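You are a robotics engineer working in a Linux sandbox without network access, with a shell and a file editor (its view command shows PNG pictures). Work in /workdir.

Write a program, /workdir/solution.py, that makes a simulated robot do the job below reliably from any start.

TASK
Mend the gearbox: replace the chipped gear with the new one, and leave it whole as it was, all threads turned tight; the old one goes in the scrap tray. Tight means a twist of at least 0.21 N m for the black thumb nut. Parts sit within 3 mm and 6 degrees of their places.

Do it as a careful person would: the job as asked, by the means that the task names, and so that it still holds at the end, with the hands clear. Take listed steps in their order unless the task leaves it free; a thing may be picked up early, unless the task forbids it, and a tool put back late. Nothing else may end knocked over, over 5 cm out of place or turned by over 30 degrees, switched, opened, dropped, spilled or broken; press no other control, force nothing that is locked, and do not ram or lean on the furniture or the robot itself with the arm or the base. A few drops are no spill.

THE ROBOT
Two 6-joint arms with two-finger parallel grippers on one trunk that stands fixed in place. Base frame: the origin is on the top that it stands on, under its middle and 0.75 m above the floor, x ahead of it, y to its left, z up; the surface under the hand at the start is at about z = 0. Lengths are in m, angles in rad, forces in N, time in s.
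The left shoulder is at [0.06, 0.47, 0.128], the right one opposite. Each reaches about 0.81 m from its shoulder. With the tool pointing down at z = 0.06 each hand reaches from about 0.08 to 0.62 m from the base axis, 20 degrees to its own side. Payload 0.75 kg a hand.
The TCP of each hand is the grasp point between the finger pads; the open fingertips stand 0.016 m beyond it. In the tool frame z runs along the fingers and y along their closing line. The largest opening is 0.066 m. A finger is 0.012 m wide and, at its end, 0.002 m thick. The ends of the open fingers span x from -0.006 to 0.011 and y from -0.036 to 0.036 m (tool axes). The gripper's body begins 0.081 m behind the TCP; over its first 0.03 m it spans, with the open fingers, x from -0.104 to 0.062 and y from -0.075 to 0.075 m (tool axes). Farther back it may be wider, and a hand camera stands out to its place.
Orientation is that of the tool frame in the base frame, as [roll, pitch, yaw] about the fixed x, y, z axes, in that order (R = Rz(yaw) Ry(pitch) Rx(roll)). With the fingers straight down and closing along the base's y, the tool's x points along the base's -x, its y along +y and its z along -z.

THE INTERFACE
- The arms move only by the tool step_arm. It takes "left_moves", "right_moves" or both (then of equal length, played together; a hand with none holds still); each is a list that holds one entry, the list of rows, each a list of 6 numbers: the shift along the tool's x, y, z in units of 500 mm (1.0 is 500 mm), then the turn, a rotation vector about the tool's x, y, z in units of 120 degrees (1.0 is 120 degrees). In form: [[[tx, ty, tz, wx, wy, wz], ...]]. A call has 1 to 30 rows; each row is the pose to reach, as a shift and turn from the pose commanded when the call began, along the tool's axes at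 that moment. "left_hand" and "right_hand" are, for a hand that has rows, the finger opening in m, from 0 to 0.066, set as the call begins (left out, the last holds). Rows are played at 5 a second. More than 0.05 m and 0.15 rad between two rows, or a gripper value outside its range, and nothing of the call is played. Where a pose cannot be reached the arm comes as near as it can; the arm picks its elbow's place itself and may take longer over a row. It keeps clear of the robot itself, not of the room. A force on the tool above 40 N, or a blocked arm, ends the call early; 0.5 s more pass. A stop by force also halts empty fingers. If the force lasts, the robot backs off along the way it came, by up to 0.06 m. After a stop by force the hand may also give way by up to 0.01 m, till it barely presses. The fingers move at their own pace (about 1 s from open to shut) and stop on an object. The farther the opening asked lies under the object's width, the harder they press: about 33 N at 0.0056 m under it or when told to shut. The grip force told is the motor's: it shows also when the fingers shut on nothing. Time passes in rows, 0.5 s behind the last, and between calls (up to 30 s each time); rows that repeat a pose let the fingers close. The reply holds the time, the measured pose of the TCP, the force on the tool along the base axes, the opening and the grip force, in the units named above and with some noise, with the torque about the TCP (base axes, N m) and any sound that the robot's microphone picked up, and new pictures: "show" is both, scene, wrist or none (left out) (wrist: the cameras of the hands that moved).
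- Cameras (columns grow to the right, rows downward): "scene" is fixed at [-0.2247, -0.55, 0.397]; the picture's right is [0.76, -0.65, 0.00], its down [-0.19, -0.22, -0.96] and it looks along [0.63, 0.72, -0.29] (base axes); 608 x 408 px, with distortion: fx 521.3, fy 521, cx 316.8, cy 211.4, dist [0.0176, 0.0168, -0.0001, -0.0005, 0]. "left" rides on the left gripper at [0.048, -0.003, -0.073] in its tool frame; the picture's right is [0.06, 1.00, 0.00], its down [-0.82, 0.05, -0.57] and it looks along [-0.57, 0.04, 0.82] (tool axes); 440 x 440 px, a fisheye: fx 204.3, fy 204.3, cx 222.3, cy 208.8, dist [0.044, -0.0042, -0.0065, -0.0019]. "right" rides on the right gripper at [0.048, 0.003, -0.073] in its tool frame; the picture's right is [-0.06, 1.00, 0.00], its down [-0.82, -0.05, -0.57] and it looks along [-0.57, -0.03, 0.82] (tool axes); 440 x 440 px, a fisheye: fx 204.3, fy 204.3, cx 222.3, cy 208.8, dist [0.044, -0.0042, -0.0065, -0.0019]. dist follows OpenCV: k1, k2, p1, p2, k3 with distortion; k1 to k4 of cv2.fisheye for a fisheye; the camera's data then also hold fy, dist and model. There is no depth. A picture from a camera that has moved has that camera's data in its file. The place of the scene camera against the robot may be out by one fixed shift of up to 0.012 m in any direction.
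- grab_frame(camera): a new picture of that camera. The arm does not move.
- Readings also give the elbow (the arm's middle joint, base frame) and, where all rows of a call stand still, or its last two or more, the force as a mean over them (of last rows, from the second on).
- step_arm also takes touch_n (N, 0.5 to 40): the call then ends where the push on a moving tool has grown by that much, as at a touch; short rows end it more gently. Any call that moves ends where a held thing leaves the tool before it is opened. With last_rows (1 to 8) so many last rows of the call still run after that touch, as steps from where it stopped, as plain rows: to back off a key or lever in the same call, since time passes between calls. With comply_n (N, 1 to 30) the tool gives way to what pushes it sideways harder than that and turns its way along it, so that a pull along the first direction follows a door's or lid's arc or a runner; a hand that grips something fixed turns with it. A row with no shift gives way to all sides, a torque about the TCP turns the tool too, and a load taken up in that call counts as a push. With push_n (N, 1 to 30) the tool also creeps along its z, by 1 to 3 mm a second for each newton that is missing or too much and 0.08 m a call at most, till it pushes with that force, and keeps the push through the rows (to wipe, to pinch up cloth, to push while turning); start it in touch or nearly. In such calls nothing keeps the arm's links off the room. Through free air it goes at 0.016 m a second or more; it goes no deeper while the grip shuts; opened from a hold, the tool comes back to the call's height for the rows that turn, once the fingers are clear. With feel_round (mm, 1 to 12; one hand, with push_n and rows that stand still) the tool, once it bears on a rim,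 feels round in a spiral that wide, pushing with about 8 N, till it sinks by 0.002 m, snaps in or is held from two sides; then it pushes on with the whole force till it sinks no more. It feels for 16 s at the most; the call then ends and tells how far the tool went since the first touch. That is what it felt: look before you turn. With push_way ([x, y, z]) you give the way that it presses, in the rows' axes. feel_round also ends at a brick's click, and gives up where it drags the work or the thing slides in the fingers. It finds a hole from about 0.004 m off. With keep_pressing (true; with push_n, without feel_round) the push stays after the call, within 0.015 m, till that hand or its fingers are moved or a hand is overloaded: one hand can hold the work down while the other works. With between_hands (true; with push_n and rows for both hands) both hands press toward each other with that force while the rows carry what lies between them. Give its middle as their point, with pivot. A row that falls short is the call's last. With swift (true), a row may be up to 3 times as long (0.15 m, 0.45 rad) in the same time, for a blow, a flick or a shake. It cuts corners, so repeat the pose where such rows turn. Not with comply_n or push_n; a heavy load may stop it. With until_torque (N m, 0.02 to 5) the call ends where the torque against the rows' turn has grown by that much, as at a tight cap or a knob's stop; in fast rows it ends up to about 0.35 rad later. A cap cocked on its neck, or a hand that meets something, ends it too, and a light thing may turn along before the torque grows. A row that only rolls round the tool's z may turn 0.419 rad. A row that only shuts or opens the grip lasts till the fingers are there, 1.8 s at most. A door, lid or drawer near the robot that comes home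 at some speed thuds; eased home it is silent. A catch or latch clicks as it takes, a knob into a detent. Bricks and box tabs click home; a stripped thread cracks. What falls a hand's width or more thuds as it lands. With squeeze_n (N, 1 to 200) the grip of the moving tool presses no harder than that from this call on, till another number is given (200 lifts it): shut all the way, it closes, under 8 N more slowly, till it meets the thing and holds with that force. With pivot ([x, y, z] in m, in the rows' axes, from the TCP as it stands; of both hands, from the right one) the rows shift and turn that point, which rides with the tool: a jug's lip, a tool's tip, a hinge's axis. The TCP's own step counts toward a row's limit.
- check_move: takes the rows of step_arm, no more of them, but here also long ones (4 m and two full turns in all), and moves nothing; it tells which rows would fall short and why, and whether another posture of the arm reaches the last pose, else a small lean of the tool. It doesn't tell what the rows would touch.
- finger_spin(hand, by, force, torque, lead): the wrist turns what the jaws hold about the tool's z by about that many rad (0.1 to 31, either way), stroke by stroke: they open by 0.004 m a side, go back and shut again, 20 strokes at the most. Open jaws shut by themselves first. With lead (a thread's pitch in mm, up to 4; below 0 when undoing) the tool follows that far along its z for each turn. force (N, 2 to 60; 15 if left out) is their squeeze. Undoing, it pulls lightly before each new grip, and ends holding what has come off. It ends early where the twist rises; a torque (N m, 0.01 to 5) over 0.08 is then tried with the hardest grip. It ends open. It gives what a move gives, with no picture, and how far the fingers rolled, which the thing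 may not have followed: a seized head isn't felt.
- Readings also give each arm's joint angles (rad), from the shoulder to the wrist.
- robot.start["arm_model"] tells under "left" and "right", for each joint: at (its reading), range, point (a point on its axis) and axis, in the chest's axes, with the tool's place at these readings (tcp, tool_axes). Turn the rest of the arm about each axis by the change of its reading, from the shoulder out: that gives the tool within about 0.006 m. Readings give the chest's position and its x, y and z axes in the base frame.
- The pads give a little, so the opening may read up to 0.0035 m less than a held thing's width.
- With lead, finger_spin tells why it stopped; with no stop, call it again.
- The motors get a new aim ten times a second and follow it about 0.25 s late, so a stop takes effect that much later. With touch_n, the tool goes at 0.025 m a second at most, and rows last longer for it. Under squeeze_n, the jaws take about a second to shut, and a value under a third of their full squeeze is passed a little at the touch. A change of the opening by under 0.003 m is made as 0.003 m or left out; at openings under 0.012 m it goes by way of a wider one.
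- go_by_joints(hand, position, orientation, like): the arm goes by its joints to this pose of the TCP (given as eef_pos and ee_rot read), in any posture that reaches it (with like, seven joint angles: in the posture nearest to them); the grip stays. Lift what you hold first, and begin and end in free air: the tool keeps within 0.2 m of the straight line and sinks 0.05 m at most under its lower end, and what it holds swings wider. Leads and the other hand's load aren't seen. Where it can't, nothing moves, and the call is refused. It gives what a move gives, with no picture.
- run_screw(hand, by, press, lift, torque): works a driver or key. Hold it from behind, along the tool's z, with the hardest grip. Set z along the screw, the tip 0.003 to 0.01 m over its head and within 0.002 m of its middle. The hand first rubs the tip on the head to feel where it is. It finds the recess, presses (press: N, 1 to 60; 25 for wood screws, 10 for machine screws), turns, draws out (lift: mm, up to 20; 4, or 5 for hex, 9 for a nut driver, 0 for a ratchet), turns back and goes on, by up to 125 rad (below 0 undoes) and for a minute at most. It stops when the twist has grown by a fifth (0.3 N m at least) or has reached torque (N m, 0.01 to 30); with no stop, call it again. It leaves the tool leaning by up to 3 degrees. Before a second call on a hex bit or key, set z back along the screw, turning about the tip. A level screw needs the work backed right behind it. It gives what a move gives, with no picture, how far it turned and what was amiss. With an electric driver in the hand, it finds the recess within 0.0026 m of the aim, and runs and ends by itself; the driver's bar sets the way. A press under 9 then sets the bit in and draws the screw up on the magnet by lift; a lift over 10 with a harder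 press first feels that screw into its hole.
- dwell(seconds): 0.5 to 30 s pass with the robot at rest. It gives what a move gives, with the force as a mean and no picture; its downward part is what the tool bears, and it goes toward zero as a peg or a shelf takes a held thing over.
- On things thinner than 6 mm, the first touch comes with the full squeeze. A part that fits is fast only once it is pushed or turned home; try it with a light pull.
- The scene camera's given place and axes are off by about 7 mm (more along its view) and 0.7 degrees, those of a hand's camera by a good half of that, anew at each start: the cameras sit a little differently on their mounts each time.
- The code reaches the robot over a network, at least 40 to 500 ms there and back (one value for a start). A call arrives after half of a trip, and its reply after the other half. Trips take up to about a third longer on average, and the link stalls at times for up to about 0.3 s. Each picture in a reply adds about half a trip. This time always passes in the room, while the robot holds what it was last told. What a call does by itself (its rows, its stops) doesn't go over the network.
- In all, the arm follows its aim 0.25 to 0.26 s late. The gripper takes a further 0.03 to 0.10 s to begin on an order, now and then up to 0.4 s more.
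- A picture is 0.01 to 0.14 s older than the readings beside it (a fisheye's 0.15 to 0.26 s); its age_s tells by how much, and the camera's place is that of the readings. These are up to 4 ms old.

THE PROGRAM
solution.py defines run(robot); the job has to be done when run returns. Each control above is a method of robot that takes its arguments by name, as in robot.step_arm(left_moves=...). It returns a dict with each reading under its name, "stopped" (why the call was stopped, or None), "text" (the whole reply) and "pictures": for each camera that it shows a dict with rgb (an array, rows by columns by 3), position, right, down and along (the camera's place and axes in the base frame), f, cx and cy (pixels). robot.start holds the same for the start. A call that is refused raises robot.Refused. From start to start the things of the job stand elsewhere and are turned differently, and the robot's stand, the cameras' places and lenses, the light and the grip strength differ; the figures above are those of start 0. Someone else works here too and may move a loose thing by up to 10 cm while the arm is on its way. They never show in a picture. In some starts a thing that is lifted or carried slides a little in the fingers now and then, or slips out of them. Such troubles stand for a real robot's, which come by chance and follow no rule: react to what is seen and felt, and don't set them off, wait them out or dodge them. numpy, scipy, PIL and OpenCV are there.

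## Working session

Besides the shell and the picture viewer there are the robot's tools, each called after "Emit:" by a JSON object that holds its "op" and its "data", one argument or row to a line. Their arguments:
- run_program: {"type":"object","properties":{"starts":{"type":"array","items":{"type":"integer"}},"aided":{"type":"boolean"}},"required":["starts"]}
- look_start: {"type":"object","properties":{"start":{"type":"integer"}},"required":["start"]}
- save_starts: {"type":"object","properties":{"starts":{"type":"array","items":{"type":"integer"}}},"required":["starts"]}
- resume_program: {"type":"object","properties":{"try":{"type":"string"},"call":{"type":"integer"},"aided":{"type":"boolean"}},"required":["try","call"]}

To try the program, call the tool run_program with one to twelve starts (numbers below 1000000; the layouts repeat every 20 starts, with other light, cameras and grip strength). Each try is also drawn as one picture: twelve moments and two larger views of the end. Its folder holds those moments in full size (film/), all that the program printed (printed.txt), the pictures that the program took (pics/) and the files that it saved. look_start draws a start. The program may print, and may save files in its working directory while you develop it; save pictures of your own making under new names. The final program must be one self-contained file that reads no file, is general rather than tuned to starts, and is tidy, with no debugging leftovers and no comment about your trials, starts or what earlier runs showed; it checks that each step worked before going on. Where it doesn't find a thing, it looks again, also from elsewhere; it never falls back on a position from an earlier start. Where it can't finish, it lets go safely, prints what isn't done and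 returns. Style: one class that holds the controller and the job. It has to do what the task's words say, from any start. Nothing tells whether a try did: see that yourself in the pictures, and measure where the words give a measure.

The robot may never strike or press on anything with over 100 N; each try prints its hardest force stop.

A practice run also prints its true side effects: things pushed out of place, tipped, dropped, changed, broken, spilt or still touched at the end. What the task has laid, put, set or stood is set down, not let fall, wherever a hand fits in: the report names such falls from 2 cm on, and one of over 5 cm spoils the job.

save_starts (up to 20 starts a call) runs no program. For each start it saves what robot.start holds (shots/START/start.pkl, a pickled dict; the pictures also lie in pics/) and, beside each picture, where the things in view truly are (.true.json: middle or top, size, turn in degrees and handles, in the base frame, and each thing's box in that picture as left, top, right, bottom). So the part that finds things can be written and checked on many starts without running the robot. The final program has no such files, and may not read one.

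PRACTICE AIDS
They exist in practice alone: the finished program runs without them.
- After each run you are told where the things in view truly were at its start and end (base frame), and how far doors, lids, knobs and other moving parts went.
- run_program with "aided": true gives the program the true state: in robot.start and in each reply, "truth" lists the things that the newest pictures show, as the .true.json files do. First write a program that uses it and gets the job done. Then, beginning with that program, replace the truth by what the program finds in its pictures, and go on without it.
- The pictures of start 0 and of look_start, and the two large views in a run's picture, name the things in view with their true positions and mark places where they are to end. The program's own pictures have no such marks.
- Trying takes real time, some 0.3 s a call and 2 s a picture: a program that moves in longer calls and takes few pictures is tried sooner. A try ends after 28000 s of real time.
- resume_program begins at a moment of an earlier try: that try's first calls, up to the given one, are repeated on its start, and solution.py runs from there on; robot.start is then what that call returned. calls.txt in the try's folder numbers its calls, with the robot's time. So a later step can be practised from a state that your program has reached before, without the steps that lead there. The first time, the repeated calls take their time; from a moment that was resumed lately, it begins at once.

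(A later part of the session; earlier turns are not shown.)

```bash
cd /workdir && ls src && wc -l src/*.py && cat src/65*
```

```text
10_geometry.py
20_vision.py
30_parts.py
50_control.py
55_calibration.py
60_planning.py
65_finding.py
70_handling.py
80_job.py
  141 src/10_geometry.py
  340 src/20_vision.py
  388 src/30_parts.py
  249 src/50_control.py
  102 src/55_calibration.py
   98 src/60_planning.py
   79 src/65_finding.py
  247 src/70_handling.py
  135 src/80_job.py
 1779 total
    # ------------------------------------------------------------ finding things

    def spot(self, part, views):
        """Looks closely at what resembles the part in the pictures; tells whether it was there."""
        allowed = np.any([disc(self.shoulder(arm), 0.64) for arm in self.arms.values()], axis=0)
        allowed &= (self.tall == 0) & ~disc([0, SHAFT_Y], 0.022) & ~disc([0, -SHAFT_Y], 0.03)
        allowed &= self.vain_looks < 2
        for other in self.others(part):
            if "plate" not in (part.sort, other.sort):
                allowed &= ~disc(other.pose[:, 3], 0.012)
        last, heights = part.pose, self.heights_without(part)
        options = [option for view in views for option in scan(view, part, allowed, heights)]
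        if last is not None and part.side_tilts:
            table = allowed & (heights == 0)
            options += [option for view in views for option in scan_on_side(view, part, table)]
        options = [option for option in options if at_cells(allowed, option.pose[:2, 3])]
        for pose in best_apart([each.pose for each in options], [each.score for each in options]):
            part.pose = pose
            grasp = self.home_in(self.arm_for(pose), part, lost=True)
            if grasp is not None and at_cells(allowed, part.pose[:2, 3]):
                return True
            self.vain_looks += disc(pose[:, 3], 0.008)
        part.pose = last
        return False

    def views_around(self, position):
        """Pictures of a place from one side after another, then of the whole table."""
        arm, room = self.arm_for(frame([*position[:2], 0])), distances(self.tall > 0)
        for swing in (0, 1.4, -1.4):
            goal = downward([*position[:2], TRAVEL_Z], self.bearing(arm, position) + swing)
            while at_cells(room, goal[:2, 3]) < 0.08 and abs(goal[0, 3]) > 0.07:
                goal[0, 3] *= 0.95
            yield [self.look_from(arm, goal)]
        for yaw in (np.pi / 2, 0.3):
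            for other in sorted(self.arms.values(), key=lambda each: each is not self.active):
                yield self.survey(other, yaw)

    def on_its_pin(self, part, view):
        """Whether the part sits on its shaft or stud, at its seat or caught higher up."""
        heights = np.arange(0, part.pin_top - part.seat[2, 3], 0.003)
        best = max((match_caught(view, part, above(part.seat, z)) for z in heights),
                   key=lambda option: option.score - 50 * norm((option.pose - part.seat)[:2, 3]))
        if best.score > part.least_score:
            part.pose = best.pose
        return best.score > part.least_score

    def search(self, part):
        """Finds a part that is not where it was thought to be."""
        last = np.zeros(3) if part.pose is None else part.pose[:3, 3]
        near_pin, self.vain_looks[:] = over_pin(part, 0.015), 0
        for views in self.views_around(last):
            if near_pin and self.on_its_pin(part, views[0]) or self.spot(part, views):
                return
        raise RuntimeError(f"the {part.name} is nowhere to be seen")

    def spot_tray(self, views):
        """Takes the tray's pose from the pictures; tells whether one of them shows it whole."""
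        best = min((patch for view in views for patch in red_patches(view)),
                   key=lambda patch: patch.miss, default=Record(miss=1))
        if best.miss < 0.06:
            self.tray = best.pose
        return best.miss < 0.018

    def search_tray(self):
        last = np.array([0, -0.25, 0]) if self.tray is None else self.tray[:3, 3]
        if not any(self.spot_tray(views) for views in self.views_around(last)):
            raise RuntimeError("the scrap tray is nowhere to be seen")

    def measure_grip(self, arm):
        """Sees how the held part really lies in the fingers; returns the picture."""
        view, tool, part = self.look(arm), self.tool(arm), arm.held
        if is_crosswise(arm.grip):
            return view
        found = match_held(view, part, tool @ arm.grip, tool[:3, :3])
        if found.score < 0.7 * part.least_score:
            raise RuntimeError(f"the {part.name} does not show in the fingers")
        part.pose, arm.grip = found.pose, inv(tool) @ found.pose
        return view
```

```bash
cd /workdir && cat src/80*
```

```text
    # ------------------------------------------------------------ the job

    def get_ready(self):
        views = []
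        for name in ("right", "left"):
            self.calibrate(self.arms[name])
            views += self.survey(self.arms[name])
        self.chart_tall_things()
        if not self.spot_tray(views):
            self.search_tray()
        if not self.spot(self.new_gear, views):
            self.search(self.new_gear)
        self.relay = self.free_spot(self.stack[-1], downward(GRIP_POINT, 0), *self.arms.values())

    def park(self, arm, *takers):
        self.put_down(arm, self.free_spot(arm.held, arm.grip, arm, *takers))

    def fetch(self, part, destination):
        """Gets a part squarely into a hand that reaches its destination, maybe via the table."""
        direct = self.arm_for(part.pose, destination)
        arm, taker = direct or self.arm_for(part.pose), direct or self.arm_for(destination)
        self.pick(arm, part)
        if arm is not taker or not is_square(arm.grip):
            self.park(arm, taker)
            self.pick(taker, part)
        return taker

    def take_off(self, part):
        if part.pose[2, 3] > 0.008:
            arm = self.arm_for(part.pose)
            self.pick(arm, part)
            self.park(arm)

    def in_tray(self, part):
        return (np.abs(apply(inv(self.tray), part.pose[:3, 3])) < [0.03, 0.045, 0.004]).all()

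    def scrap(self, part):
        if not self.in_tray(part):
            arm = self.fetch(part, self.tray)
            self.search_tray()
            bearing = self.bearing(arm, self.tray[:3, 3])
            yaw = bearing + wrap(yaw_of(self.tray) - bearing, np.pi)
            view = self.put_down(arm, laying(part, arm.grip, self.tray[:3, 3], yaw))
            if not self.spot_tray([view]):
                self.search_tray()
        if not self.in_tray(part):
            raise RuntimeError(f"the {part.name} missed the tray")

    def put_on(self, part):
        if part.sort == "nut" or norm((part.pose - part.seat)[:3, 3]) > 0.0015:
            arm = self.fetch(part, part.seat)
            self.slip_on(arm)
            if part.sort == "nut":
                self.screw_down(arm, part)
            found = match_on_pin(self.let_go(arm, part), part, part.seat)
            if found.score < part.least_score:
                raise RuntimeError(f"the {part.name} does not show in its seat")
            part.pose = found.pose
        part.fitted = True

    def retighten(self, nut):
        """Goes over a nut again once both are on."""
        arm = self.arm_for(nut.pose)
        self.straddle(arm, nut)
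        if not any(self.tighten(arm, nut) for _ in range(3)):
            raise RuntimeError(f"the {nut.name} does not get tight")
        self.let_go(arm, nut)

    def recover(self, part):
        """After a mishap, gets the part to lie upright in a known place, and the hand empty."""
        arm = self.active
        if arm.held:
            self.rise(arm, 0.16)
            self.park(arm)
        else:
            self.set_fingers(arm, max(self.gap(arm), 2 * part.radius + 0.014), squeeze_n=200)
            self.rise(arm, 0.16)
            self.search(part)
        for _ in range(6):
            if not is_fallen(part.pose):
                return
            arm = self.arm_for(part.pose)
            self.pick(arm, part)
            self.park(arm)
        raise RuntimeError(f"the {part.name} does not come upright")

    def steps(self):
        *others, chipped = self.stack
        return ([(self.take_off, part) for part in others] + [(self.scrap, chipped)]
                + [(self.put_on, part) for part in [self.new_gear] + others[::-1]]
                + [(self.retighten, part) for part in others[::-1] if part.sort == "nut"])

    def carry_out(self, step, part):
        for tries_left in range(RETRIES, -1, -1):
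            try:
                if tries_left < RETRIES:
                    self.recover(part)
                return step(part)
            except (RuntimeError, self.robot.Refused) as mishap:
                if not tries_left:
                    raise
                print(f"Trying again: {mishap}.")

    def give_up(self):
        """Sets down what is held, on a free spot or else where it is, and takes the hand away."""
        arm = self.active
        with suppress(RuntimeError, self.robot.Refused):
            if arm.held:
                self.recover(arm.held)
        with suppress(RuntimeError, self.robot.Refused):
            if arm.held:
                self.sink(arm, 0, 4)
        with suppress(RuntimeError, self.robot.Refused):
            arm.held = None
            self.set_fingers(arm, self.gap(arm) + 0.014, squeeze_n=200)
            self.rise(arm, 0.16)
            self.rest(arm)

    def mend(self):
        steps = self.steps()
        try:
            self.get_ready()
            while steps:
                self.carry_out(*steps[0])
                del steps[0]
            self.rest(self.active)
            print("The gearbox is mended.")
        except (RuntimeError, self.robot.Refused) as mishap:
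            left = [f"{step.__name__.replace('_', ' ')} the {part.name}" for step, part in steps]
            print(f"Stopped: {mishap}. Not done: {', '.join(left) or 'take the hands clear'}.")
            self.give_up()


def run(robot):
    GearboxRepair(robot).mend()
```

```bash
cd /workdir && cat src/70*
```

```text
    # ------------------------------------------------------------ handling parts

    def foot(self, arm):
        """Height of the held part's underside."""
        return (self.tool(arm) @ arm.grip)[2, 3]

    def home_in(self, arm, part, lost=False):
        """Hovers over a part until it is seen right under the fingers; gives the grasp, or None."""
        goal = self.grasp_pose(arm, part)
        for attempt in range(4):
            self.travel(arm, self.hover_pose(part, goal), 0.001, opening=OPEN)
            if part.fitted:
                found = match_on_pin(self.look(arm), part, part.pose)
            elif over_pin(part):
                found = match_caught(self.look(arm), part, part.pose)
            else:
                floor = at_cells(self.heights_without(part), part.pose[:2, 3])
                match_loose = match_any_way if lost or is_fallen(part.pose) else match_lying
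                found = match_loose(self.look(arm), part, part.pose, floor)
            if found.score > part.least_score:
                part.pose = found.pose
            elif not part.fitted:
                break
            if over_pin(part):
                part.pose[2, 3] = max(part.pose[2, 3], part.seat[2, 3])
            last, goal = goal, self.grasp_pose(arm, part, goal if attempt else None)
            if norm(difference(goal, last)[:3]) < 0.008 and norm(difference(goal, last)[3:]) < 0.33:
                return goal
        return None

    def lower_onto(self, arm, part, offset=0.0):
        """Lowers the open fingers round a part."""
        goal = self.home_in(arm, part)
        if goal is None:
            raise RuntimeError(f"the {part.name} is not where it was")
        goal = goal @ frame([offset, 0, 0])
        self.move(arm, goal @ frame([0, 0, -0.02]), 0.006, opening=opening_for(part))
        self.trim(arm, goal @ frame([0, 0, -0.02]), GRIP_POINT, 0.002)
        for _ in range(3):
            if self.move(arm, goal @ frame([0, 0, -0.007]), 0.004):
                self.move(arm, above(goal, 0.0005), 0.003)
            if (self.tool(arm) - goal)[2, 3] < 0.006:
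                self.trim(arm, goal, GRIP_POINT, 0.0012)
            miss = (self.tool(arm) - goal)[:3] @ np.r_[GRIP_POINT, 1]
            if norm(miss[:2]) < 0.002 and abs(miss[2]) < 0.0027:
                return
        if norm(miss) > 0.004:
            tips = [[0, side * self.gap(arm) / 2, TIP] for side in (-1, 1)]
            self.snags.extend(apply(self.tool(arm), tips))
            raise RuntimeError(f"the fingers do not get down round the {part.name}")

    def check_grip(self, arm, part):
        if not self.grips(arm, part):
            raise RuntimeError(f"the fingers missed the {part.name}")

    def lift(self, arm, part):
        """Lifts the part that the fingers have shut on."""
        self.check_grip(arm, part)
        if part.fitted and part.teeth:
            part.seat = level(part.seat[:3, 3], yaw_of(part.pose))
        arm.held, arm.grip, part.fitted = part, inv(self.tool(arm)) @ part.pose, False
        arm.grip[1, 3] = 0
        self.rise(arm, 0.16 if part.pose[2, 3] > 0.03 else 0.06)
        self.measure_grip(arm)

    def pick(self, arm, part):
        if part.sort == "nut" and norm((part.pose - part.seat)[:3, 3]) < THREAD_LENGTH + 0.002:
            self.unscrew(arm, part)
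        else:
            self.lower_onto(arm, part)
            self.set_fingers(arm, 0, squeeze_n=200)
        self.lift(arm, part)

    def sink(self, arm, z, force):
        """Lets the held part down under a light push; tells whether it got to the height z."""
        for _ in range(6):
            before = self.foot(arm)
            self.press(arm, force, np.zeros(int(np.clip((before - z) / 0.002 + 4, 5, 30))))
            if self.foot(arm) < z + 0.002 or self.foot(arm) > before - 0.0007:
                break
        return self.foot(arm) < z + 0.002

    def let_go(self, arm, part):
        """Eases off, opens the fingers and backs away; returns a picture of the part."""
        if arm.held:
            arm.held, part.pose = None, self.tool(arm) @ arm.grip
            self.step(arm, [[0, 0, -0.003, 0, 0, 0]])
        self.step(arm, [[0, 0, -0.002, 0, 0, 0]] * 4, 2 * part.radius + 0.013)
        self.rise(arm, self.tool(arm)[2, 3] + 0.04)
        self.set_fingers(arm, OPEN)
        return self.look(arm)

    def put_down(self, arm, goal):
        """Sets the held part down with the tool at the goal; returns a picture of it."""
        part, position = arm.held, (goal @ arm.grip)[:3, 3]
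        floor = underside(part, goal @ arm.grip)
        self.travel(arm, above(goal, 0.045))
        self.measure_grip(arm)
        self.move(arm, above(goal, floor - underside(part, goal @ arm.grip) + 0.01), 0.005)
        self.sink(arm, position[2] - 0.001, 4)
        if self.foot(arm) > position[2] + 0.008:
            self.bare[disc(position, 0.04)] = 0
            raise RuntimeError(f"something lies where the {part.name} was to go")
        view = self.let_go(arm, part)
        found = match_lying(view, part, part.pose, floor)
        if is_crosswise(arm.grip) or found.score < part.least_score:
            self.search(part)
        else:
            part.pose = found.pose
        return view

    def seat_pose(self, arm):
        """The tool pose that puts the held part in its seat, turned as it was."""
        part = arm.held
        yaw = -arm.side * np.pi / 2
        if part.sort == "nut":
            yaw = self.bearing(arm, part.seat[:3, 3]) + SWING - 0.1
        turn = yaw_of(inv(part.seat) @ downward([0, 0, 0], yaw) @ arm.grip)
        if part.teeth or part.sort == "plate":
            turn -= wrap(turn, 2 * np.pi / (part.teeth or 2))
        return part.seat @ level([0, 0, 0], turn) @ inv(arm.grip)

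    def mesh(self, gear, view):
        """Turns a gear's seat so that its teeth fit between those of its mate, if that is on."""
        for mate in self.parts:
            if gear.teeth and mate.teeth and mate.fitted and mate.seat[2, 3] == gear.seat[2, 3]:
                found = match_on_pin(view, mate, mate.pose)
                if found.score > mate.least_score:
                    mate.pose = found.pose
                way = np.sign(mate.seat[1, 3]) * np.pi / 2
                phase = way - (np.pi + mate.teeth * (way + yaw_of(mate.pose))) / gear.teeth
                gear.seat = level(gear.seat[:3, 3], phase)

    def slip_on(self, arm):
        """Slips the held part over its shaft or stud and down to where it comes to rest."""
        part = arm.held
        seat, clear = part.seat[2, 3], part.pin_top - part.seat[2, 3]
        rest = seat + THREAD_LENGTH * (part.sort == "nut")
        self.travel(arm, above(self.seat_pose(arm), clear + 0.016))
        for attempt in range(4):
            self.mesh(part, self.measure_grip(arm))
            goal = self.seat_pose(arm)
            if not is_square(arm.grip):
                raise RuntimeError(f"the {part.name} has slid in the fingers")
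            self.move(arm, above(goal, clear + 0.008), 0.003)
            turn_within = 0.004 if part.sort == "plate" else 0.015
            self.trim(arm, goal, arm.grip[:3, 3], 0.0005, turn_within, tries=8)
            entered = self.sink(arm, max(rest, part.pin_top - 0.01), 3)
            if not entered and attempt:
                self.press(arm, 4, np.zeros(5), feel_round=3)
                entered = self.foot(arm) < part.pin_top - 0.003
            if entered and not self.sink(arm, rest, 6) and part.teeth:
                self.press(arm, 8, 3.5 / part.teeth * np.sin(np.linspace(0, 4 * np.pi, 29)))
                self.sink(arm, rest, 10)
            if self.foot(arm) < rest + 0.002:
                return
            self.rise(arm, goal[2, 3] + clear + 0.024)
        raise RuntimeError(f"the {part.name} does not go on")

    # ------------------------------------------------------------ the thumb nuts

    @staticmethod
    def wrist(arm):
        """The wrist's roll, growing in the way that tightens."""
        return arm.q[5] * np.sign(arm.axes[5] @ arm.tool[:3, 2])

    def roll(self, arm, angle, opening=None, pace=0.38, **options):
        """Sets the fingers, then rolls the wrist alone; returns how far it went."""
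        count, start = int(abs(angle) / pace) + 1, self.wrist(arm)
        rows = [[0, 0, 0, 0, 0, angle * k / count] for k in range(opening is None, count + 1)]
        self.step(arm, rows, opening, **options)
        return self.wrist(arm) - start

    def straddle(self, arm, nut):
        """Lowers the open fingers round the nut, with the wrist's axis on the stud's."""
        self.lower_onto(arm, nut, GRIP_POINT[0])
        self.step(arm, [[0, 0, -0.003, 0, 0, 0]])

    def regrip(self, arm, nut, way):
        """Opens the fingers, winds the wrist back and centres it on the nut again."""
        self.roll(arm, -way * SWING - self.wrist(arm), 2 * nut.radius + 0.011)
        height = (nut.pose[2, 3] + NUT_Z) / 2 + TIP + 0.003
        goal = downward([*nut.seat[:2, 3], height], heading(self.tool(arm)))
        if norm(self.tool(arm)[:2, 2]) > 0.03:
            self.move(arm, goal)
        for _ in range(4):
            high = self.tool(arm)[2, 3] - goal[2, 3]
            if abs(high) > 0.0025:
                self.step(arm, [[0, 0, high, 0, 0, 0]])
        self.trim(arm, goal, np.zeros(3), 0.0012)

    def stroke(self, arm, nut, way, **options):
        """Turns the nut as far as the wrist goes; way 1 tightens."""
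        self.regrip(arm, nut, way)
        turned = self.roll(arm, 2 * way * SWING, 0, **options)
        if not self.reply["stopped"] or self.gap(arm) < 2 * nut.radius:
            self.check_grip(arm, nut)
        nut.pose = above(nut.pose, -turned * THREAD_PITCH / (2 * np.pi))
        nut.pose[2, 3] = np.clip(nut.pose[2, 3], NUT_Z, NUT_Z + THREAD_LENGTH)

    def comes_off(self, arm):
        """Pulls lightly at what the fingers hold; tells whether it follows."""
        start = self.tool(arm)[2, 3]
        for _ in range(7):
            self.step(arm, [[0, 0, -0.004, 0, 0, 0]] * 3)
            if self.reply[arm.name + "_wrist_force"][2] < -LIGHT_PULL:
                break
            if self.tool(arm)[2, 3] > start + 0.003:
                return True
        return False

    def unscrew(self, arm, nut):
        """Turns the nut off its thread; ends with the fingers shut on it."""
        self.straddle(arm, nut)
        nut.pose, nut.fitted = nut.seat, False
        for count in range(1, 24):
            self.stroke(arm, nut, -1, squeeze_n=200)
            grip = inv(self.tool(arm)) @ nut.pose
            if count * SWING / np.pi > THREAD_LENGTH / THREAD_PITCH + 1 and self.comes_off(arm):
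                nut.pose = self.tool(arm) @ grip
                return
        raise RuntimeError(f"the {nut.name} does not come off")

    def tighten(self, arm, nut):
        """Turns the nut on in small steps with the hardest grip; tells whether it is tight."""
        self.regrip(arm, nut, 1)
        self.set_fingers(arm, 0, squeeze_n=200)
        self.check_grip(arm, nut)
        twists, borne = [0.0], 0.0
        while len(twists) < 20 and borne < TWIST_AIM and max(twists[:-9], default=0) < 0.2:
            self.step(arm, [[0, 0, 0, 0, 0, 0.07]] * 3)
            twists.append(self.reply[arm.name + "_ft_torque"][2])
            borne = max(borne, np.mean(twists[-2:]))
        return borne > TWIST_LEAST

    def screw_down(self, arm, nut):
        """Starts the held nut on its thread, runs it down and tightens it."""
        self.press(arm, 3, np.linspace(0, SWING - self.wrist(arm), 28)[1:])
        arm.held, nut.pose = None, above(nut.seat, THREAD_LENGTH - THREAD_PITCH / 2)
        for _ in range(20):
            self.stroke(arm, nut, 1, squeeze_n=20, until_torque=0.12)
            if self.reply["stopped"] and self.tighten(arm, nut):
                if nut.pose[2, 3] > NUT_Z + 0.002:
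                    raise RuntimeError(f"the {nut.name} jams on its thread")
                return
        raise RuntimeError(f"the {nut.name} does not get tight")
```

```bash
cd /workdir && cat src/30*
```

```text
# ---------------------------------------------------------------- the gearbox

SHAFT_Y, STUD_Y = 0.022, 0.092
SHAFT_TOP, STUD_TOP = 0.113, 0.123
GEAR_HEIGHT = 0.0128
LAYER = [0.0362 + 0.0131 * k for k in range(5)]
PLATE_Z, NUT_Z = 0.101, 0.111
THREAD_PITCH, THREAD_LENGTH = 0.00125, 0.0075
LEAST_SCORE = 0.45  # how well plain edges have to match; teeth score less
BASE = (0.065, 0.1347)
HOUSING = np.array([[46.4, 50], [20.5, 109.7], [-20.5, 109.7], [-46.4, 50],
                    [-50.2, -54.7], [-20.3, -109.7], [20.3, -109.7], [50.2, -54.7]]) / 1000


def pins(bottom, margin=0.0):
    """The posts, studs and shafts from a height upward."""
    sizes = ((STUD_Y, 0.0105, PLATE_Z), (STUD_Y, 0.0045, STUD_TOP), (SHAFT_Y, 0.0075, SHAFT_TOP))
    return [prism(ring(radius + margin, 12) + [0, side * y], bottom, top, UNSEEN)
            for side in (-1, 1) for y, radius, top in sizes if top > bottom]


def fixed_solids():
    """What stays in place: base, housing, bolts, pins and the three lowest gears."""
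    solids = [prism(oblong(*BASE), 0.0009, 0.0104, BLUE),
              prism(bevelled(HOUSING, 0.003), 0.0104, 0.0316, GREY)]
    solids += [prism(ring(0.0073, 12) + at, 0.0104, 0.0152, GREY) for at in oblong(0.05, 0.12)]
    for y, radius, top in ((-SHAFT_Y, 0.031, LAYER[1]), (SHAFT_Y, 0.022, LAYER[2])):
        solids.append(prism(ring(radius, 16) + [0, y], 0.0316, top, UNSEEN))
    return solids + pins(0.0316)


def circle_marks(radius, z, count, y=0.0):
    """Marks are points on a part's upper edges, each followed by its edge's direction."""
    outward = np.c_[ring(1, count), np.zeros(count)]
    return np.c_[radius * outward + [0, y, z], np.cross([0, 0, 1], outward)]


def arc_marks(radius, z, count):
    """The quarter of a circle's marks around +x, or with a negative radius around -x."""
    return circle_marks(radius, z, count)[ring(1, count)[:, 0] > 0.78]


def turned_marks(marks, yaw):
    return (marks.reshape(-1, 3) @ rot([0, 0, -yaw])).reshape(-1, 6)


def line_marks(begin, end, z, count):
    points = np.linspace([*begin, z], [*end, z], count)
    return np.c_[points, np.tile(unit(points[-1] - points[0]), (count, 1))]


def make_part(name, sort, y, z, radius, height, solids, marks):
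    """A loose part; its frame lies in the middle of its underside.

    It has under_marks if it matters which way is up; at its side_tilts it can lie on its side.
    A small one has held_marks, with the lower edges that a camera on its +x side sees as well.
    """
    return Record(name=name, sort=sort, seat=frame([0, y, z]), pose=frame([0, y, z]), fitted=True,
                  radius=radius, height=height, solids=solids, teeth=0, least_score=LEAST_SCORE,
                  marks=np.vstack(marks), far_marks=np.vstack(marks), under_marks=None,
                  held_marks=None, side_tilts=[] if sort == "plate" else [np.pi / 2],
                  pin_top=STUD_TOP if z >= PLATE_Z else SHAFT_TOP)


def make_gear(name, teeth, side, layer, hub=False):
    """A gear of module 2 mm, with a tooth on its x axis."""
    pitch = 0.001 * teeth
    solids = [prism(ring(pitch + 0.002), 0, GEAR_HEIGHT, UNSEEN)]
    tooth = np.vstack([line_marks([pitch - 0.0013, 0.00105 * s], [pitch + 0.0003, 0.00055 * s],
                                  GEAR_HEIGHT, 2) for s in (-1, 1)]
                      + [circle_marks(pitch - 0.0025, GEAR_HEIGHT, 2 * teeth)[1]])
    rim = [turned_marks(tooth, -2 * np.pi * k / teeth) for k in range(teeth)]
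    middle = [circle_marks(0.0082, 0.025 if hub else GEAR_HEIGHT, 48)]
    if hub:
        solids.append(prism(ring(0.0135), GEAR_HEIGHT, 0.025, UNSEEN))
        middle.append(circle_marks(0.0133, 0.025, 36))
    gear = make_part(name, "gear", side * SHAFT_Y, LAYER[layer], pitch + 0.002, GEAR_HEIGHT,
                     solids, rim + middle)
    gear.teeth, gear.least_score = teeth, 0.36
    gear.far_marks = np.vstack([circle_marks(pitch - 0.0028, GEAR_HEIGHT, 56)] + middle)
    if hub:
        gear.under_marks = np.vstack(rim + middle[:1]) * [1, 1, 0, 1, 1, 0]
        gear.side_tilts.append(2.38)
    return gear


def make_nut(name, side):
    solids = [prism(ring(0.0136), 0.0064, 0.0144, BLACK), prism(ring(0.008), 0, 0.0064, UNSEEN)]
    marks = [circle_marks(0.01315, 0.0144, 48), circle_marks(0.0041, 0.0144, 24)]
    nut = make_part(name, "nut", side * STUD_Y, NUT_Z, 0.0137, 0.0144, solids, marks)
    nut.under_marks = np.vstack([circle_marks(0.0134, 0.0064, 48), circle_marks(0.0082, 0, 48),
                                 circle_marks(0.0043, 0, 16)])
    nut.held_marks = np.vstack([circle_marks(0.013, 0.0144, 48), circle_marks(0.0044, 0.0144, 24),
                                arc_marks(0.0137, 0.0064, 72), arc_marks(-0.0051, 0, 36)])
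    return nut


def make_plate():
    solids = [prism(bevelled(oblong(x, y), 0.004), 0, 0.01, STEEL)
              for x, y in ((0.0232, 0.0452), (0.0151, 0.1079))]
    edges = np.array([[[23, 2], [23, 41]], [[15, 48], [15, 104]], [[2, 108], [11, 108]]]) / 1000
    marks = [line_marks(*(edge * signs), 0.01, count)
             for signs in oblong(1, 1) for edge, count in zip(edges, (8, 10, 5))]
    marks += [circle_marks(radius, 0.01, count, side * y) for side in (-1, 1)
              for radius, count, y in ((0.0078, 28, SHAFT_Y), (0.0045, 14, STUD_Y))]
    return make_part("end plate", "plate", 0, PLATE_Z, 0.0233, 0.01, solids, marks)


def make_collar():
    marks = [circle_marks(0.0124, 0.012, 40), circle_marks(0.008, 0.012, 32)]
    collar = make_part("bronze collar", "collar", -SHAFT_Y, LAYER[4], 0.013, 0.012,
                       [prism(ring(0.013), 0, 0.012, UNSEEN)], marks)
    collar.held_marks = np.vstack(marks + [arc_marks(0.0124, 0, 48), arc_marks(-0.0085, 0, 36)])
    return collar


def make_parts():
    """The parts in the order in which they come off, the chipped gear last."""
    chipped = make_gear("chipped gear", 25, -1, 1)
    chipped.least_score = 0.26
    return [make_nut("left thumb nut", 1), make_nut("right thumb nut", -1),
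            make_plate(), make_collar(),
            make_gear("hub gear", 25, 1, 3, hub=True),
            make_gear("nineteen-tooth gear", 19, -1, 3),
            make_gear("left twenty-two-tooth gear", 22, 1, 2),
            make_gear("right twenty-two-tooth gear", 22, -1, 2), chipped]


def with_marks(part, marks):
    return Record(**{**vars(part), "marks": marks, "far_marks": marks})


def over_pin(part, within=0.006):
    return part.pose is not None and norm((part.pose - part.seat)[:2, 3]) < within


def is_fallen(pose):
    return pose[2, 2] < np.cos(np.pi / 4)


def is_upside_down(pose):
    return pose[2, 2] < -np.cos(np.pi / 6)


def underside(part, pose):
    return min(np.vstack(solid[:2])[:, 2].min() for solid in moved(part.solids, pose))


def footprint(part):
    """Discs (x, y, z, radius) that cover the part's underside, in its own frame."""
    spots = np.linspace(-0.092, 0.092, 9) if part.sort == "plate" else [0]
    return np.array([[0, y, 0, part.radius] for y in spots])


def cells_under(part, margin):
    return np.any([disc(apply(part.pose, centre), radius + margin)
                   for *centre, radius in footprint(part)], axis=0)


# ---------------------------------------------------------------- finding loose parts
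# The shiny parts turn from white to black in the hand's shadow, so they are matched by the
# direction of their edges alone, as a complex number with twice the edge's angle.

# Spreads of a pose: shifts along x, y, z and turns about x, y.
LYING = [0.004, 0.004, 0.0008, 0.005, 0.005]
LYING_ASKEW = [0.004, 0.004, 0.004, 0.11, 0.11]
SEATED = [0.0008, 0.0008, 0.0008, 0.01, 0.01]
COCKED = [0.002, 0.002, 0.003, 0.13, 0.13]
HELD = [0.0015, 0.0006, 0.0007, 0.012, 0.015]
HELD_ASKEW = [0.005, 0.001, 0.004, 0.03, 0.2]


def edge_fields(view):
    """The picture's edge directions, once blurred and once sharp."""
    logs = np.log(cv2.GaussianBlur(view.rgb, (0, 0), 0.6) + 12)
    logs += 1.5 * (logs - logs.mean(2, keepdims=True))
    dx, dy = (cv2.Scharr(logs, -1, 1 - k, k) / 32 for k in (0, 1))
    energy = (dx * dx + dy * dy).sum(2)
    scale = view.open / (energy + cv2.GaussianBlur(energy, (0, 0), 1.5) + 0.006)
    sharp = np.dstack([(dy * dy - dx * dx).sum(2), (-2 * dx * dy).sum(2)]) * 1.5 * scale[..., None]
    return cv2.GaussianBlur(sharp, (0, 0), 1.8), sharp


def mark_pixels(view, marks, poses):
    """Pixels and doubled directions of the marks for each of many poses."""
    poses = (inv(view.camera) @ poses).astype(np.float32)
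    points = np.vstack([marks[:, :3], marks[:, :3] + 5e-4 * marks[:, 3:]]).astype(np.float32)
    pixels = project(view, points @ poses[:, :3, :3].transpose(0, 2, 1) + poses[:, None, :3, 3])
    pixels, ahead = np.split(pixels, 2, axis=1)
    x, y = np.moveaxis(unit(ahead - pixels), -1, 0)
    return pixels, np.dstack([x * x - y * y, 2 * x * y])


def edge_scores(view, field, marks, poses):
    scores = np.zeros(len(poses))
    for first in range(0, len(poses), 2000):
        pixels, directions = mark_pixels(view, marks, poses[first:first + 2000])
        scores[first:first + 2000] = (sample(field, pixels) * directions).sum(2).mean(1)
    return scores


def varied(part, pose, steps, axes=np.eye(3)):
    """The pose shifted, and turned about the part's top, by each step along the given axes."""
    top = apply(pose, [0, 0, part.height])
    turns = Rotation.from_rotvec(steps[:, 3:] @ axes.T).as_matrix()
    moves = np.tile(np.eye(4), (len(steps), 1, 1))
    moves[:, :3, :3], moves[:, :3, 3] = turns, top - turns @ top + steps[:, :3] @ axes.T
    return moves @ pose


def climb(view, part, guess, spread, axes, random):
    """Narrows a cloud of poses down on the best one, first in the blurred field."""
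    mean, scatter = np.zeros(6), np.diag(spread)
    far = norm((view.camera - guess)[:3, 3]) > 0.19
    for field, marks in zip(view.fields, (part.far_marks if far else part.marks, part.marks)):
        for _ in range(8):
            steps = mean + random.normal(size=(300, len(scatter))) @ scatter
            steps = steps.clip(-2.2 * spread, 2.2 * spread)
            scores = edge_scores(view, field, marks, varied(part, guess, steps, axes))
            best = steps[np.argsort(0.004 * ((steps / spread) ** 2).sum(1) - scores)[:30]]
            mean, scatter = best.mean(0), (best - mean) / np.sqrt(30)
        scatter = np.diag(np.minimum(spread, [0.0007] * 3 + [0.04, 0.04, 0.03]))
    pose = varied(part, guess, mean[None], axes)
    shown = sample(view.open, mark_pixels(view, part.marks, pose)[0]).mean()
    score = edge_scores(view, field, part.marks, pose)[0]
    return Record(pose=pose[0], score=score / max(shown, 0.6))


def match(view, part, guess, spread, axes=np.eye(3)):
    """The part's pose within about twice the spread of the guess, and its score."""
    random, pitch = np.random.default_rng(0), 2 * np.pi / part.teeth if part.teeth else 0
    spread = np.r_[spread, 0.03 if part.sort == "plate" else pitch / 4 + 1e-6]
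    return max((climb(view, part, guess @ level([0, 0, 0], share * pitch), spread, axes, random)
                for share in (0, 0.25, 0.5, -0.25)), key=lambda found: found.score)


def likelier(part, plain, askew):
    """A pose askew must score clearly better, above all for a small part."""
    return askew if askew.score > plain.score + (0.06 if part.radius < 0.015 else 0.025) else plain


def match_held(view, part, guess, axes):
    """The same for a part in the fingers, which may have slid or swung in them."""
    if part.held_marks is not None:
        x, y, _ = apply(inv(guess), view.camera[:3, 3])
        part = with_marks(part, turned_marks(part.held_marks, np.arctan2(y, x)))
    plain, askew = (match(view, part, guess, spread, axes) for spread in (HELD, HELD_ASKEW))
    return likelier(part, plain, askew)


def match_lying(view, part, guess, floor):
    """The same for a part that lies loose; its rim has to show, since the bores look alike."""
    flat = level([*guess[:2, 3], floor], yaw_of(guess))
    found = likelier(part, match(view, part, flat, LYING), match(view, part, guess, LYING_ASKEW))
    rim = edge_scores(view, view.fields[1], part.marks[:len(part.marks) // 2], found.pose[None])
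    return Record(pose=found.pose, score=min(found.score, 2.2 * rim[0]))


def match_on_pin(view, part, guess, spread=SEATED):
    """The same for a part on the gearbox, without the edges that pins or the hand's load hide."""
    eye = view.camera[:3, 3]
    screens = pins(guess[2, 3] + part.height + 0.001, 0.002) + moved(view.load, view.camera)
    shown = first_hit(screens, eye, unit(apply(guess, part.marks[:, :3]) - eye)) < 0
    if shown.mean() < 0.2:
        return Record(pose=guess, score=0.0)
    return match(view, with_marks(part, part.marks[shown]), guess, spread)


def match_caught(view, part, guess):
    """The same for a part that may have caught anywhere on its pin, straight or cocked."""
    straight = match_on_pin(view, part, level([*part.seat[:2, 3], guess[2, 3]], yaw_of(guess)))
    return likelier(part, straight, match_on_pin(view, part, guess, COCKED))


def match_on_side(view, part, spot):
    """The pose near a spot in which the part, lying on its side, best stands out from the wood."""
    cells = spot + np.dstack(np.meshgrid(*[np.arange(-36, 37) * part.radius / 16] * 2))
    points, eye = np.insert(cells, 2, part.radius, axis=2), view.camera[:3, 3]
    rgb = sample(view.rgb, project(view, apply(inv(view.camera), points)))
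    blueness, greenness, steepness = from_above(view, part.radius, cells=cells)
    odd = ~looks_wooden(blueness, greenness) | (rgb.mean(2) + 6 < np.median(rgb.mean(2)) / 2)
    brush = cv2.getStructuringElement(cv2.MORPH_ELLIPSE, (13, 13))
    cues = [*cv2.split(edge_fields(Record(rgb=rgb, open=steepness > 0))[1]),
            cv2.morphologyEx(np.float32(odd & (steepness > 0)), cv2.MORPH_CLOSE, brush)]
    options = []
    for tilt, yaw in product(part.side_tilts, np.arange(48) * np.pi / 24):
        pose = level([*spot, 0], yaw) @ pitched(tilt) @ frame([0, 0, -part.height / 2])
        pose = above(pose, -underside(part, pose))
        hits = first_hit(moved(part.solids, pose), eye, unit(points - eye).reshape(-1, 3))
        shape = np.float32(hits >= 0).reshape(odd.shape)
        dy, dx = np.gradient(cv2.GaussianBlur(shape, (0, 0), 1))
        kernels = [*np.array([dy * dy - dx * dx, -2 * dx * dy]) * 0.7 / (dx * dx + dy * dy).sum(),
                   (2 * shape - cv2.dilate(shape, brush)) * 0.3 / shape.sum()]
        _, score, _, (column, row) = cv2.minMaxLoc(
            sum(cv2.filter2D(cue, -1, kernel, borderType=0) for cue, kernel in zip(cues, kernels)))
        options.append(Record(pose=frame([*(cells[row, column] - spot), 0]) @ pose,
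                              score=score * part.least_score / LEAST_SCORE))
    return max(options, key=lambda option: option.score)


def match_any_way(view, part, guess, floor):
    """The pose of a part that has fallen near the guess: upright, upside down or on its side."""
    spot = apply(guess, [0, 0, part.height / 2])[:2]
    turn = frame([0, 0, -underside(part, pitched(np.pi))]) @ pitched(np.pi)
    if is_fallen(guess):
        guess = guess @ turn if is_upside_down(guess) else frame([*spot, floor])
    best = match_lying(view, part, guess, floor)
    if part.under_marks is not None:
        marks = np.c_[apply(turn, part.under_marks[:, :3]), part.under_marks[:, 3:] @ turn[:3, :3]]
        found = match_lying(view, with_marks(part, marks), guess, floor)
        if found.score > best.score * (0.72 if part.sort == "nut" else 1):  # a nut's neck is faint
            best = Record(pose=found.pose @ turn, score=found.score)
    if part.side_tilts and best.score < 1.22 * part.least_score:
        found = match_on_side(view, part, spot)
        if found.score > part.least_score:
            best = found
    return best


def spread_over(spots, poses):
    """Each of the poses shifted to each of the spots on the table."""
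    poses = np.tile(poses, (len(spots), 1, 1, 1))
    poses[..., :2, 3] += spots[:, None]
    return poses.reshape(-1, 4, 4)


def resting(part, poses, heights):
    """Level poses let down onto a chart of heights: lying flat and, at a step, also leaning."""
    rim = np.vstack([ring(radius - 0.002, 24) + [x, y] for x, y, _, radius in footprint(part)[::4]])
    under = at_cells(heights, rim @ poses[:, :2, :2].transpose(0, 2, 1) + poses[:, None, :2, 3])
    slopes = 1.5 * under @ np.linalg.pinv(rim).T
    flat, leaning = poses.copy(), poses.copy()
    flat[:, 2, 3] += at_cells(heights, poses[:, :2, 3])
    leaning[:, 2, 3] += (under - slopes @ rim.T).max(1)
    turns = Rotation.from_rotvec(np.arctan(slopes) @ [[0, -1, 0], [1, 0, 0]])
    leaning[:, :3, :3] = poses[:, :3, :3] @ turns.as_matrix()
    poses = np.vstack([flat, leaning[np.abs(turns.magnitude() - 0.32) < 0.29]])
    return poses[poses[:, 2, 3] < 0.045]


def best_apart(poses, scores):
    """The three best poses that do not lie next to a better one."""
    poses, best = np.asarray(poses)[np.argsort(scores)[::-1]], []
    while len(poses) and len(best) < 3:
        best.append(poses[0])
        poses = poses[norm((poses - poses[0])[:, :2, 3], axis=1) > 0.012]
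    return best


def contrast(odd, radius):
    """Chart of how clearly a disc of this radius stands out from the wood around it."""
    span = np.hypot(*np.mgrid[-14:15, -14:15]) * CELL / radius
    inner, outer = (span > 0.35) & (span < 0.9), (span > 1.4) & (span < 2)
    return cv2.filter2D(odd, -1, inner / inner.sum() - 1.5 * outer / outer.sum()).clip(0)


def scan(view, part, allowed, heights):
    """The likeliest poses of a part that lies on one of the allowed cells, seen from afar."""
    blueness, greenness, steepness = from_above(view, part.height)
    odd, allowed = 1.0 - looks_wooden(blueness, greenness), allowed & (steepness > 0.68)
    shapes = [level([x, y, 0.001]) for x, y in oblong(1, 1) * CELL / 4]
    if part.sort == "plate":
        allowed &= cv2.blur(odd, (7, 7)) > 0.7
        shapes = [level([0, 0, 0.001], yaw_of(part.pose) + 0.04 * k) for k in range(-39, 40)]
    poses = resting(part, spread_over(CELLS[allowed], shapes), heights)
    poses = poses[(unit(view.camera[:3, 3] - poses[:, :3, 3]) * poses[:, :3, 2]).sum(1) > 0.55]
    field, bonus = sum(view.fields) / 2, 0.2 * contrast(odd * (steepness > 0), part.radius) ** 2
    scores = edge_scores(view, field, part.far_marks[::2], poses) + at_cells(bonus, poses[:, :2, 3])
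    for pose in best_apart(poses, scores):
        found = match(view, part, pose, LYING_ASKEW)
        coarse = edge_scores(view, field, part.far_marks, found.pose[None])[0]
        found.score = (found.score + coarse) / 2 + at_cells(bonus, pose[:2, 3])
        if found.score > 0.25:
            yield found


def scan_on_side(view, part, allowed):
    """Upright poses at the spots where the part seems to lie on its side, with wood around it."""
    blueness, greenness, steepness = from_above(view, part.radius)
    odd, allowed = 1.0 - looks_wooden(blueness, greenness), allowed & (steepness > 0.68)
    middle, around = (cv2.GaussianBlur(odd, (0, 0), k * part.radius / CELL) for k in (0.4, 1.2))
    for pose in best_apart(spread_over(CELLS[allowed], [np.eye(4)]), (middle - around)[allowed]):
        found = match_on_side(view, part, pose[:2, 3])
        if found.score > 0.9 * part.least_score:
            x, y, _ = apply(found.pose, [0, 0, part.height / 2])
            yield Record(pose=frame([x, y, 0]), score=found.score)
```

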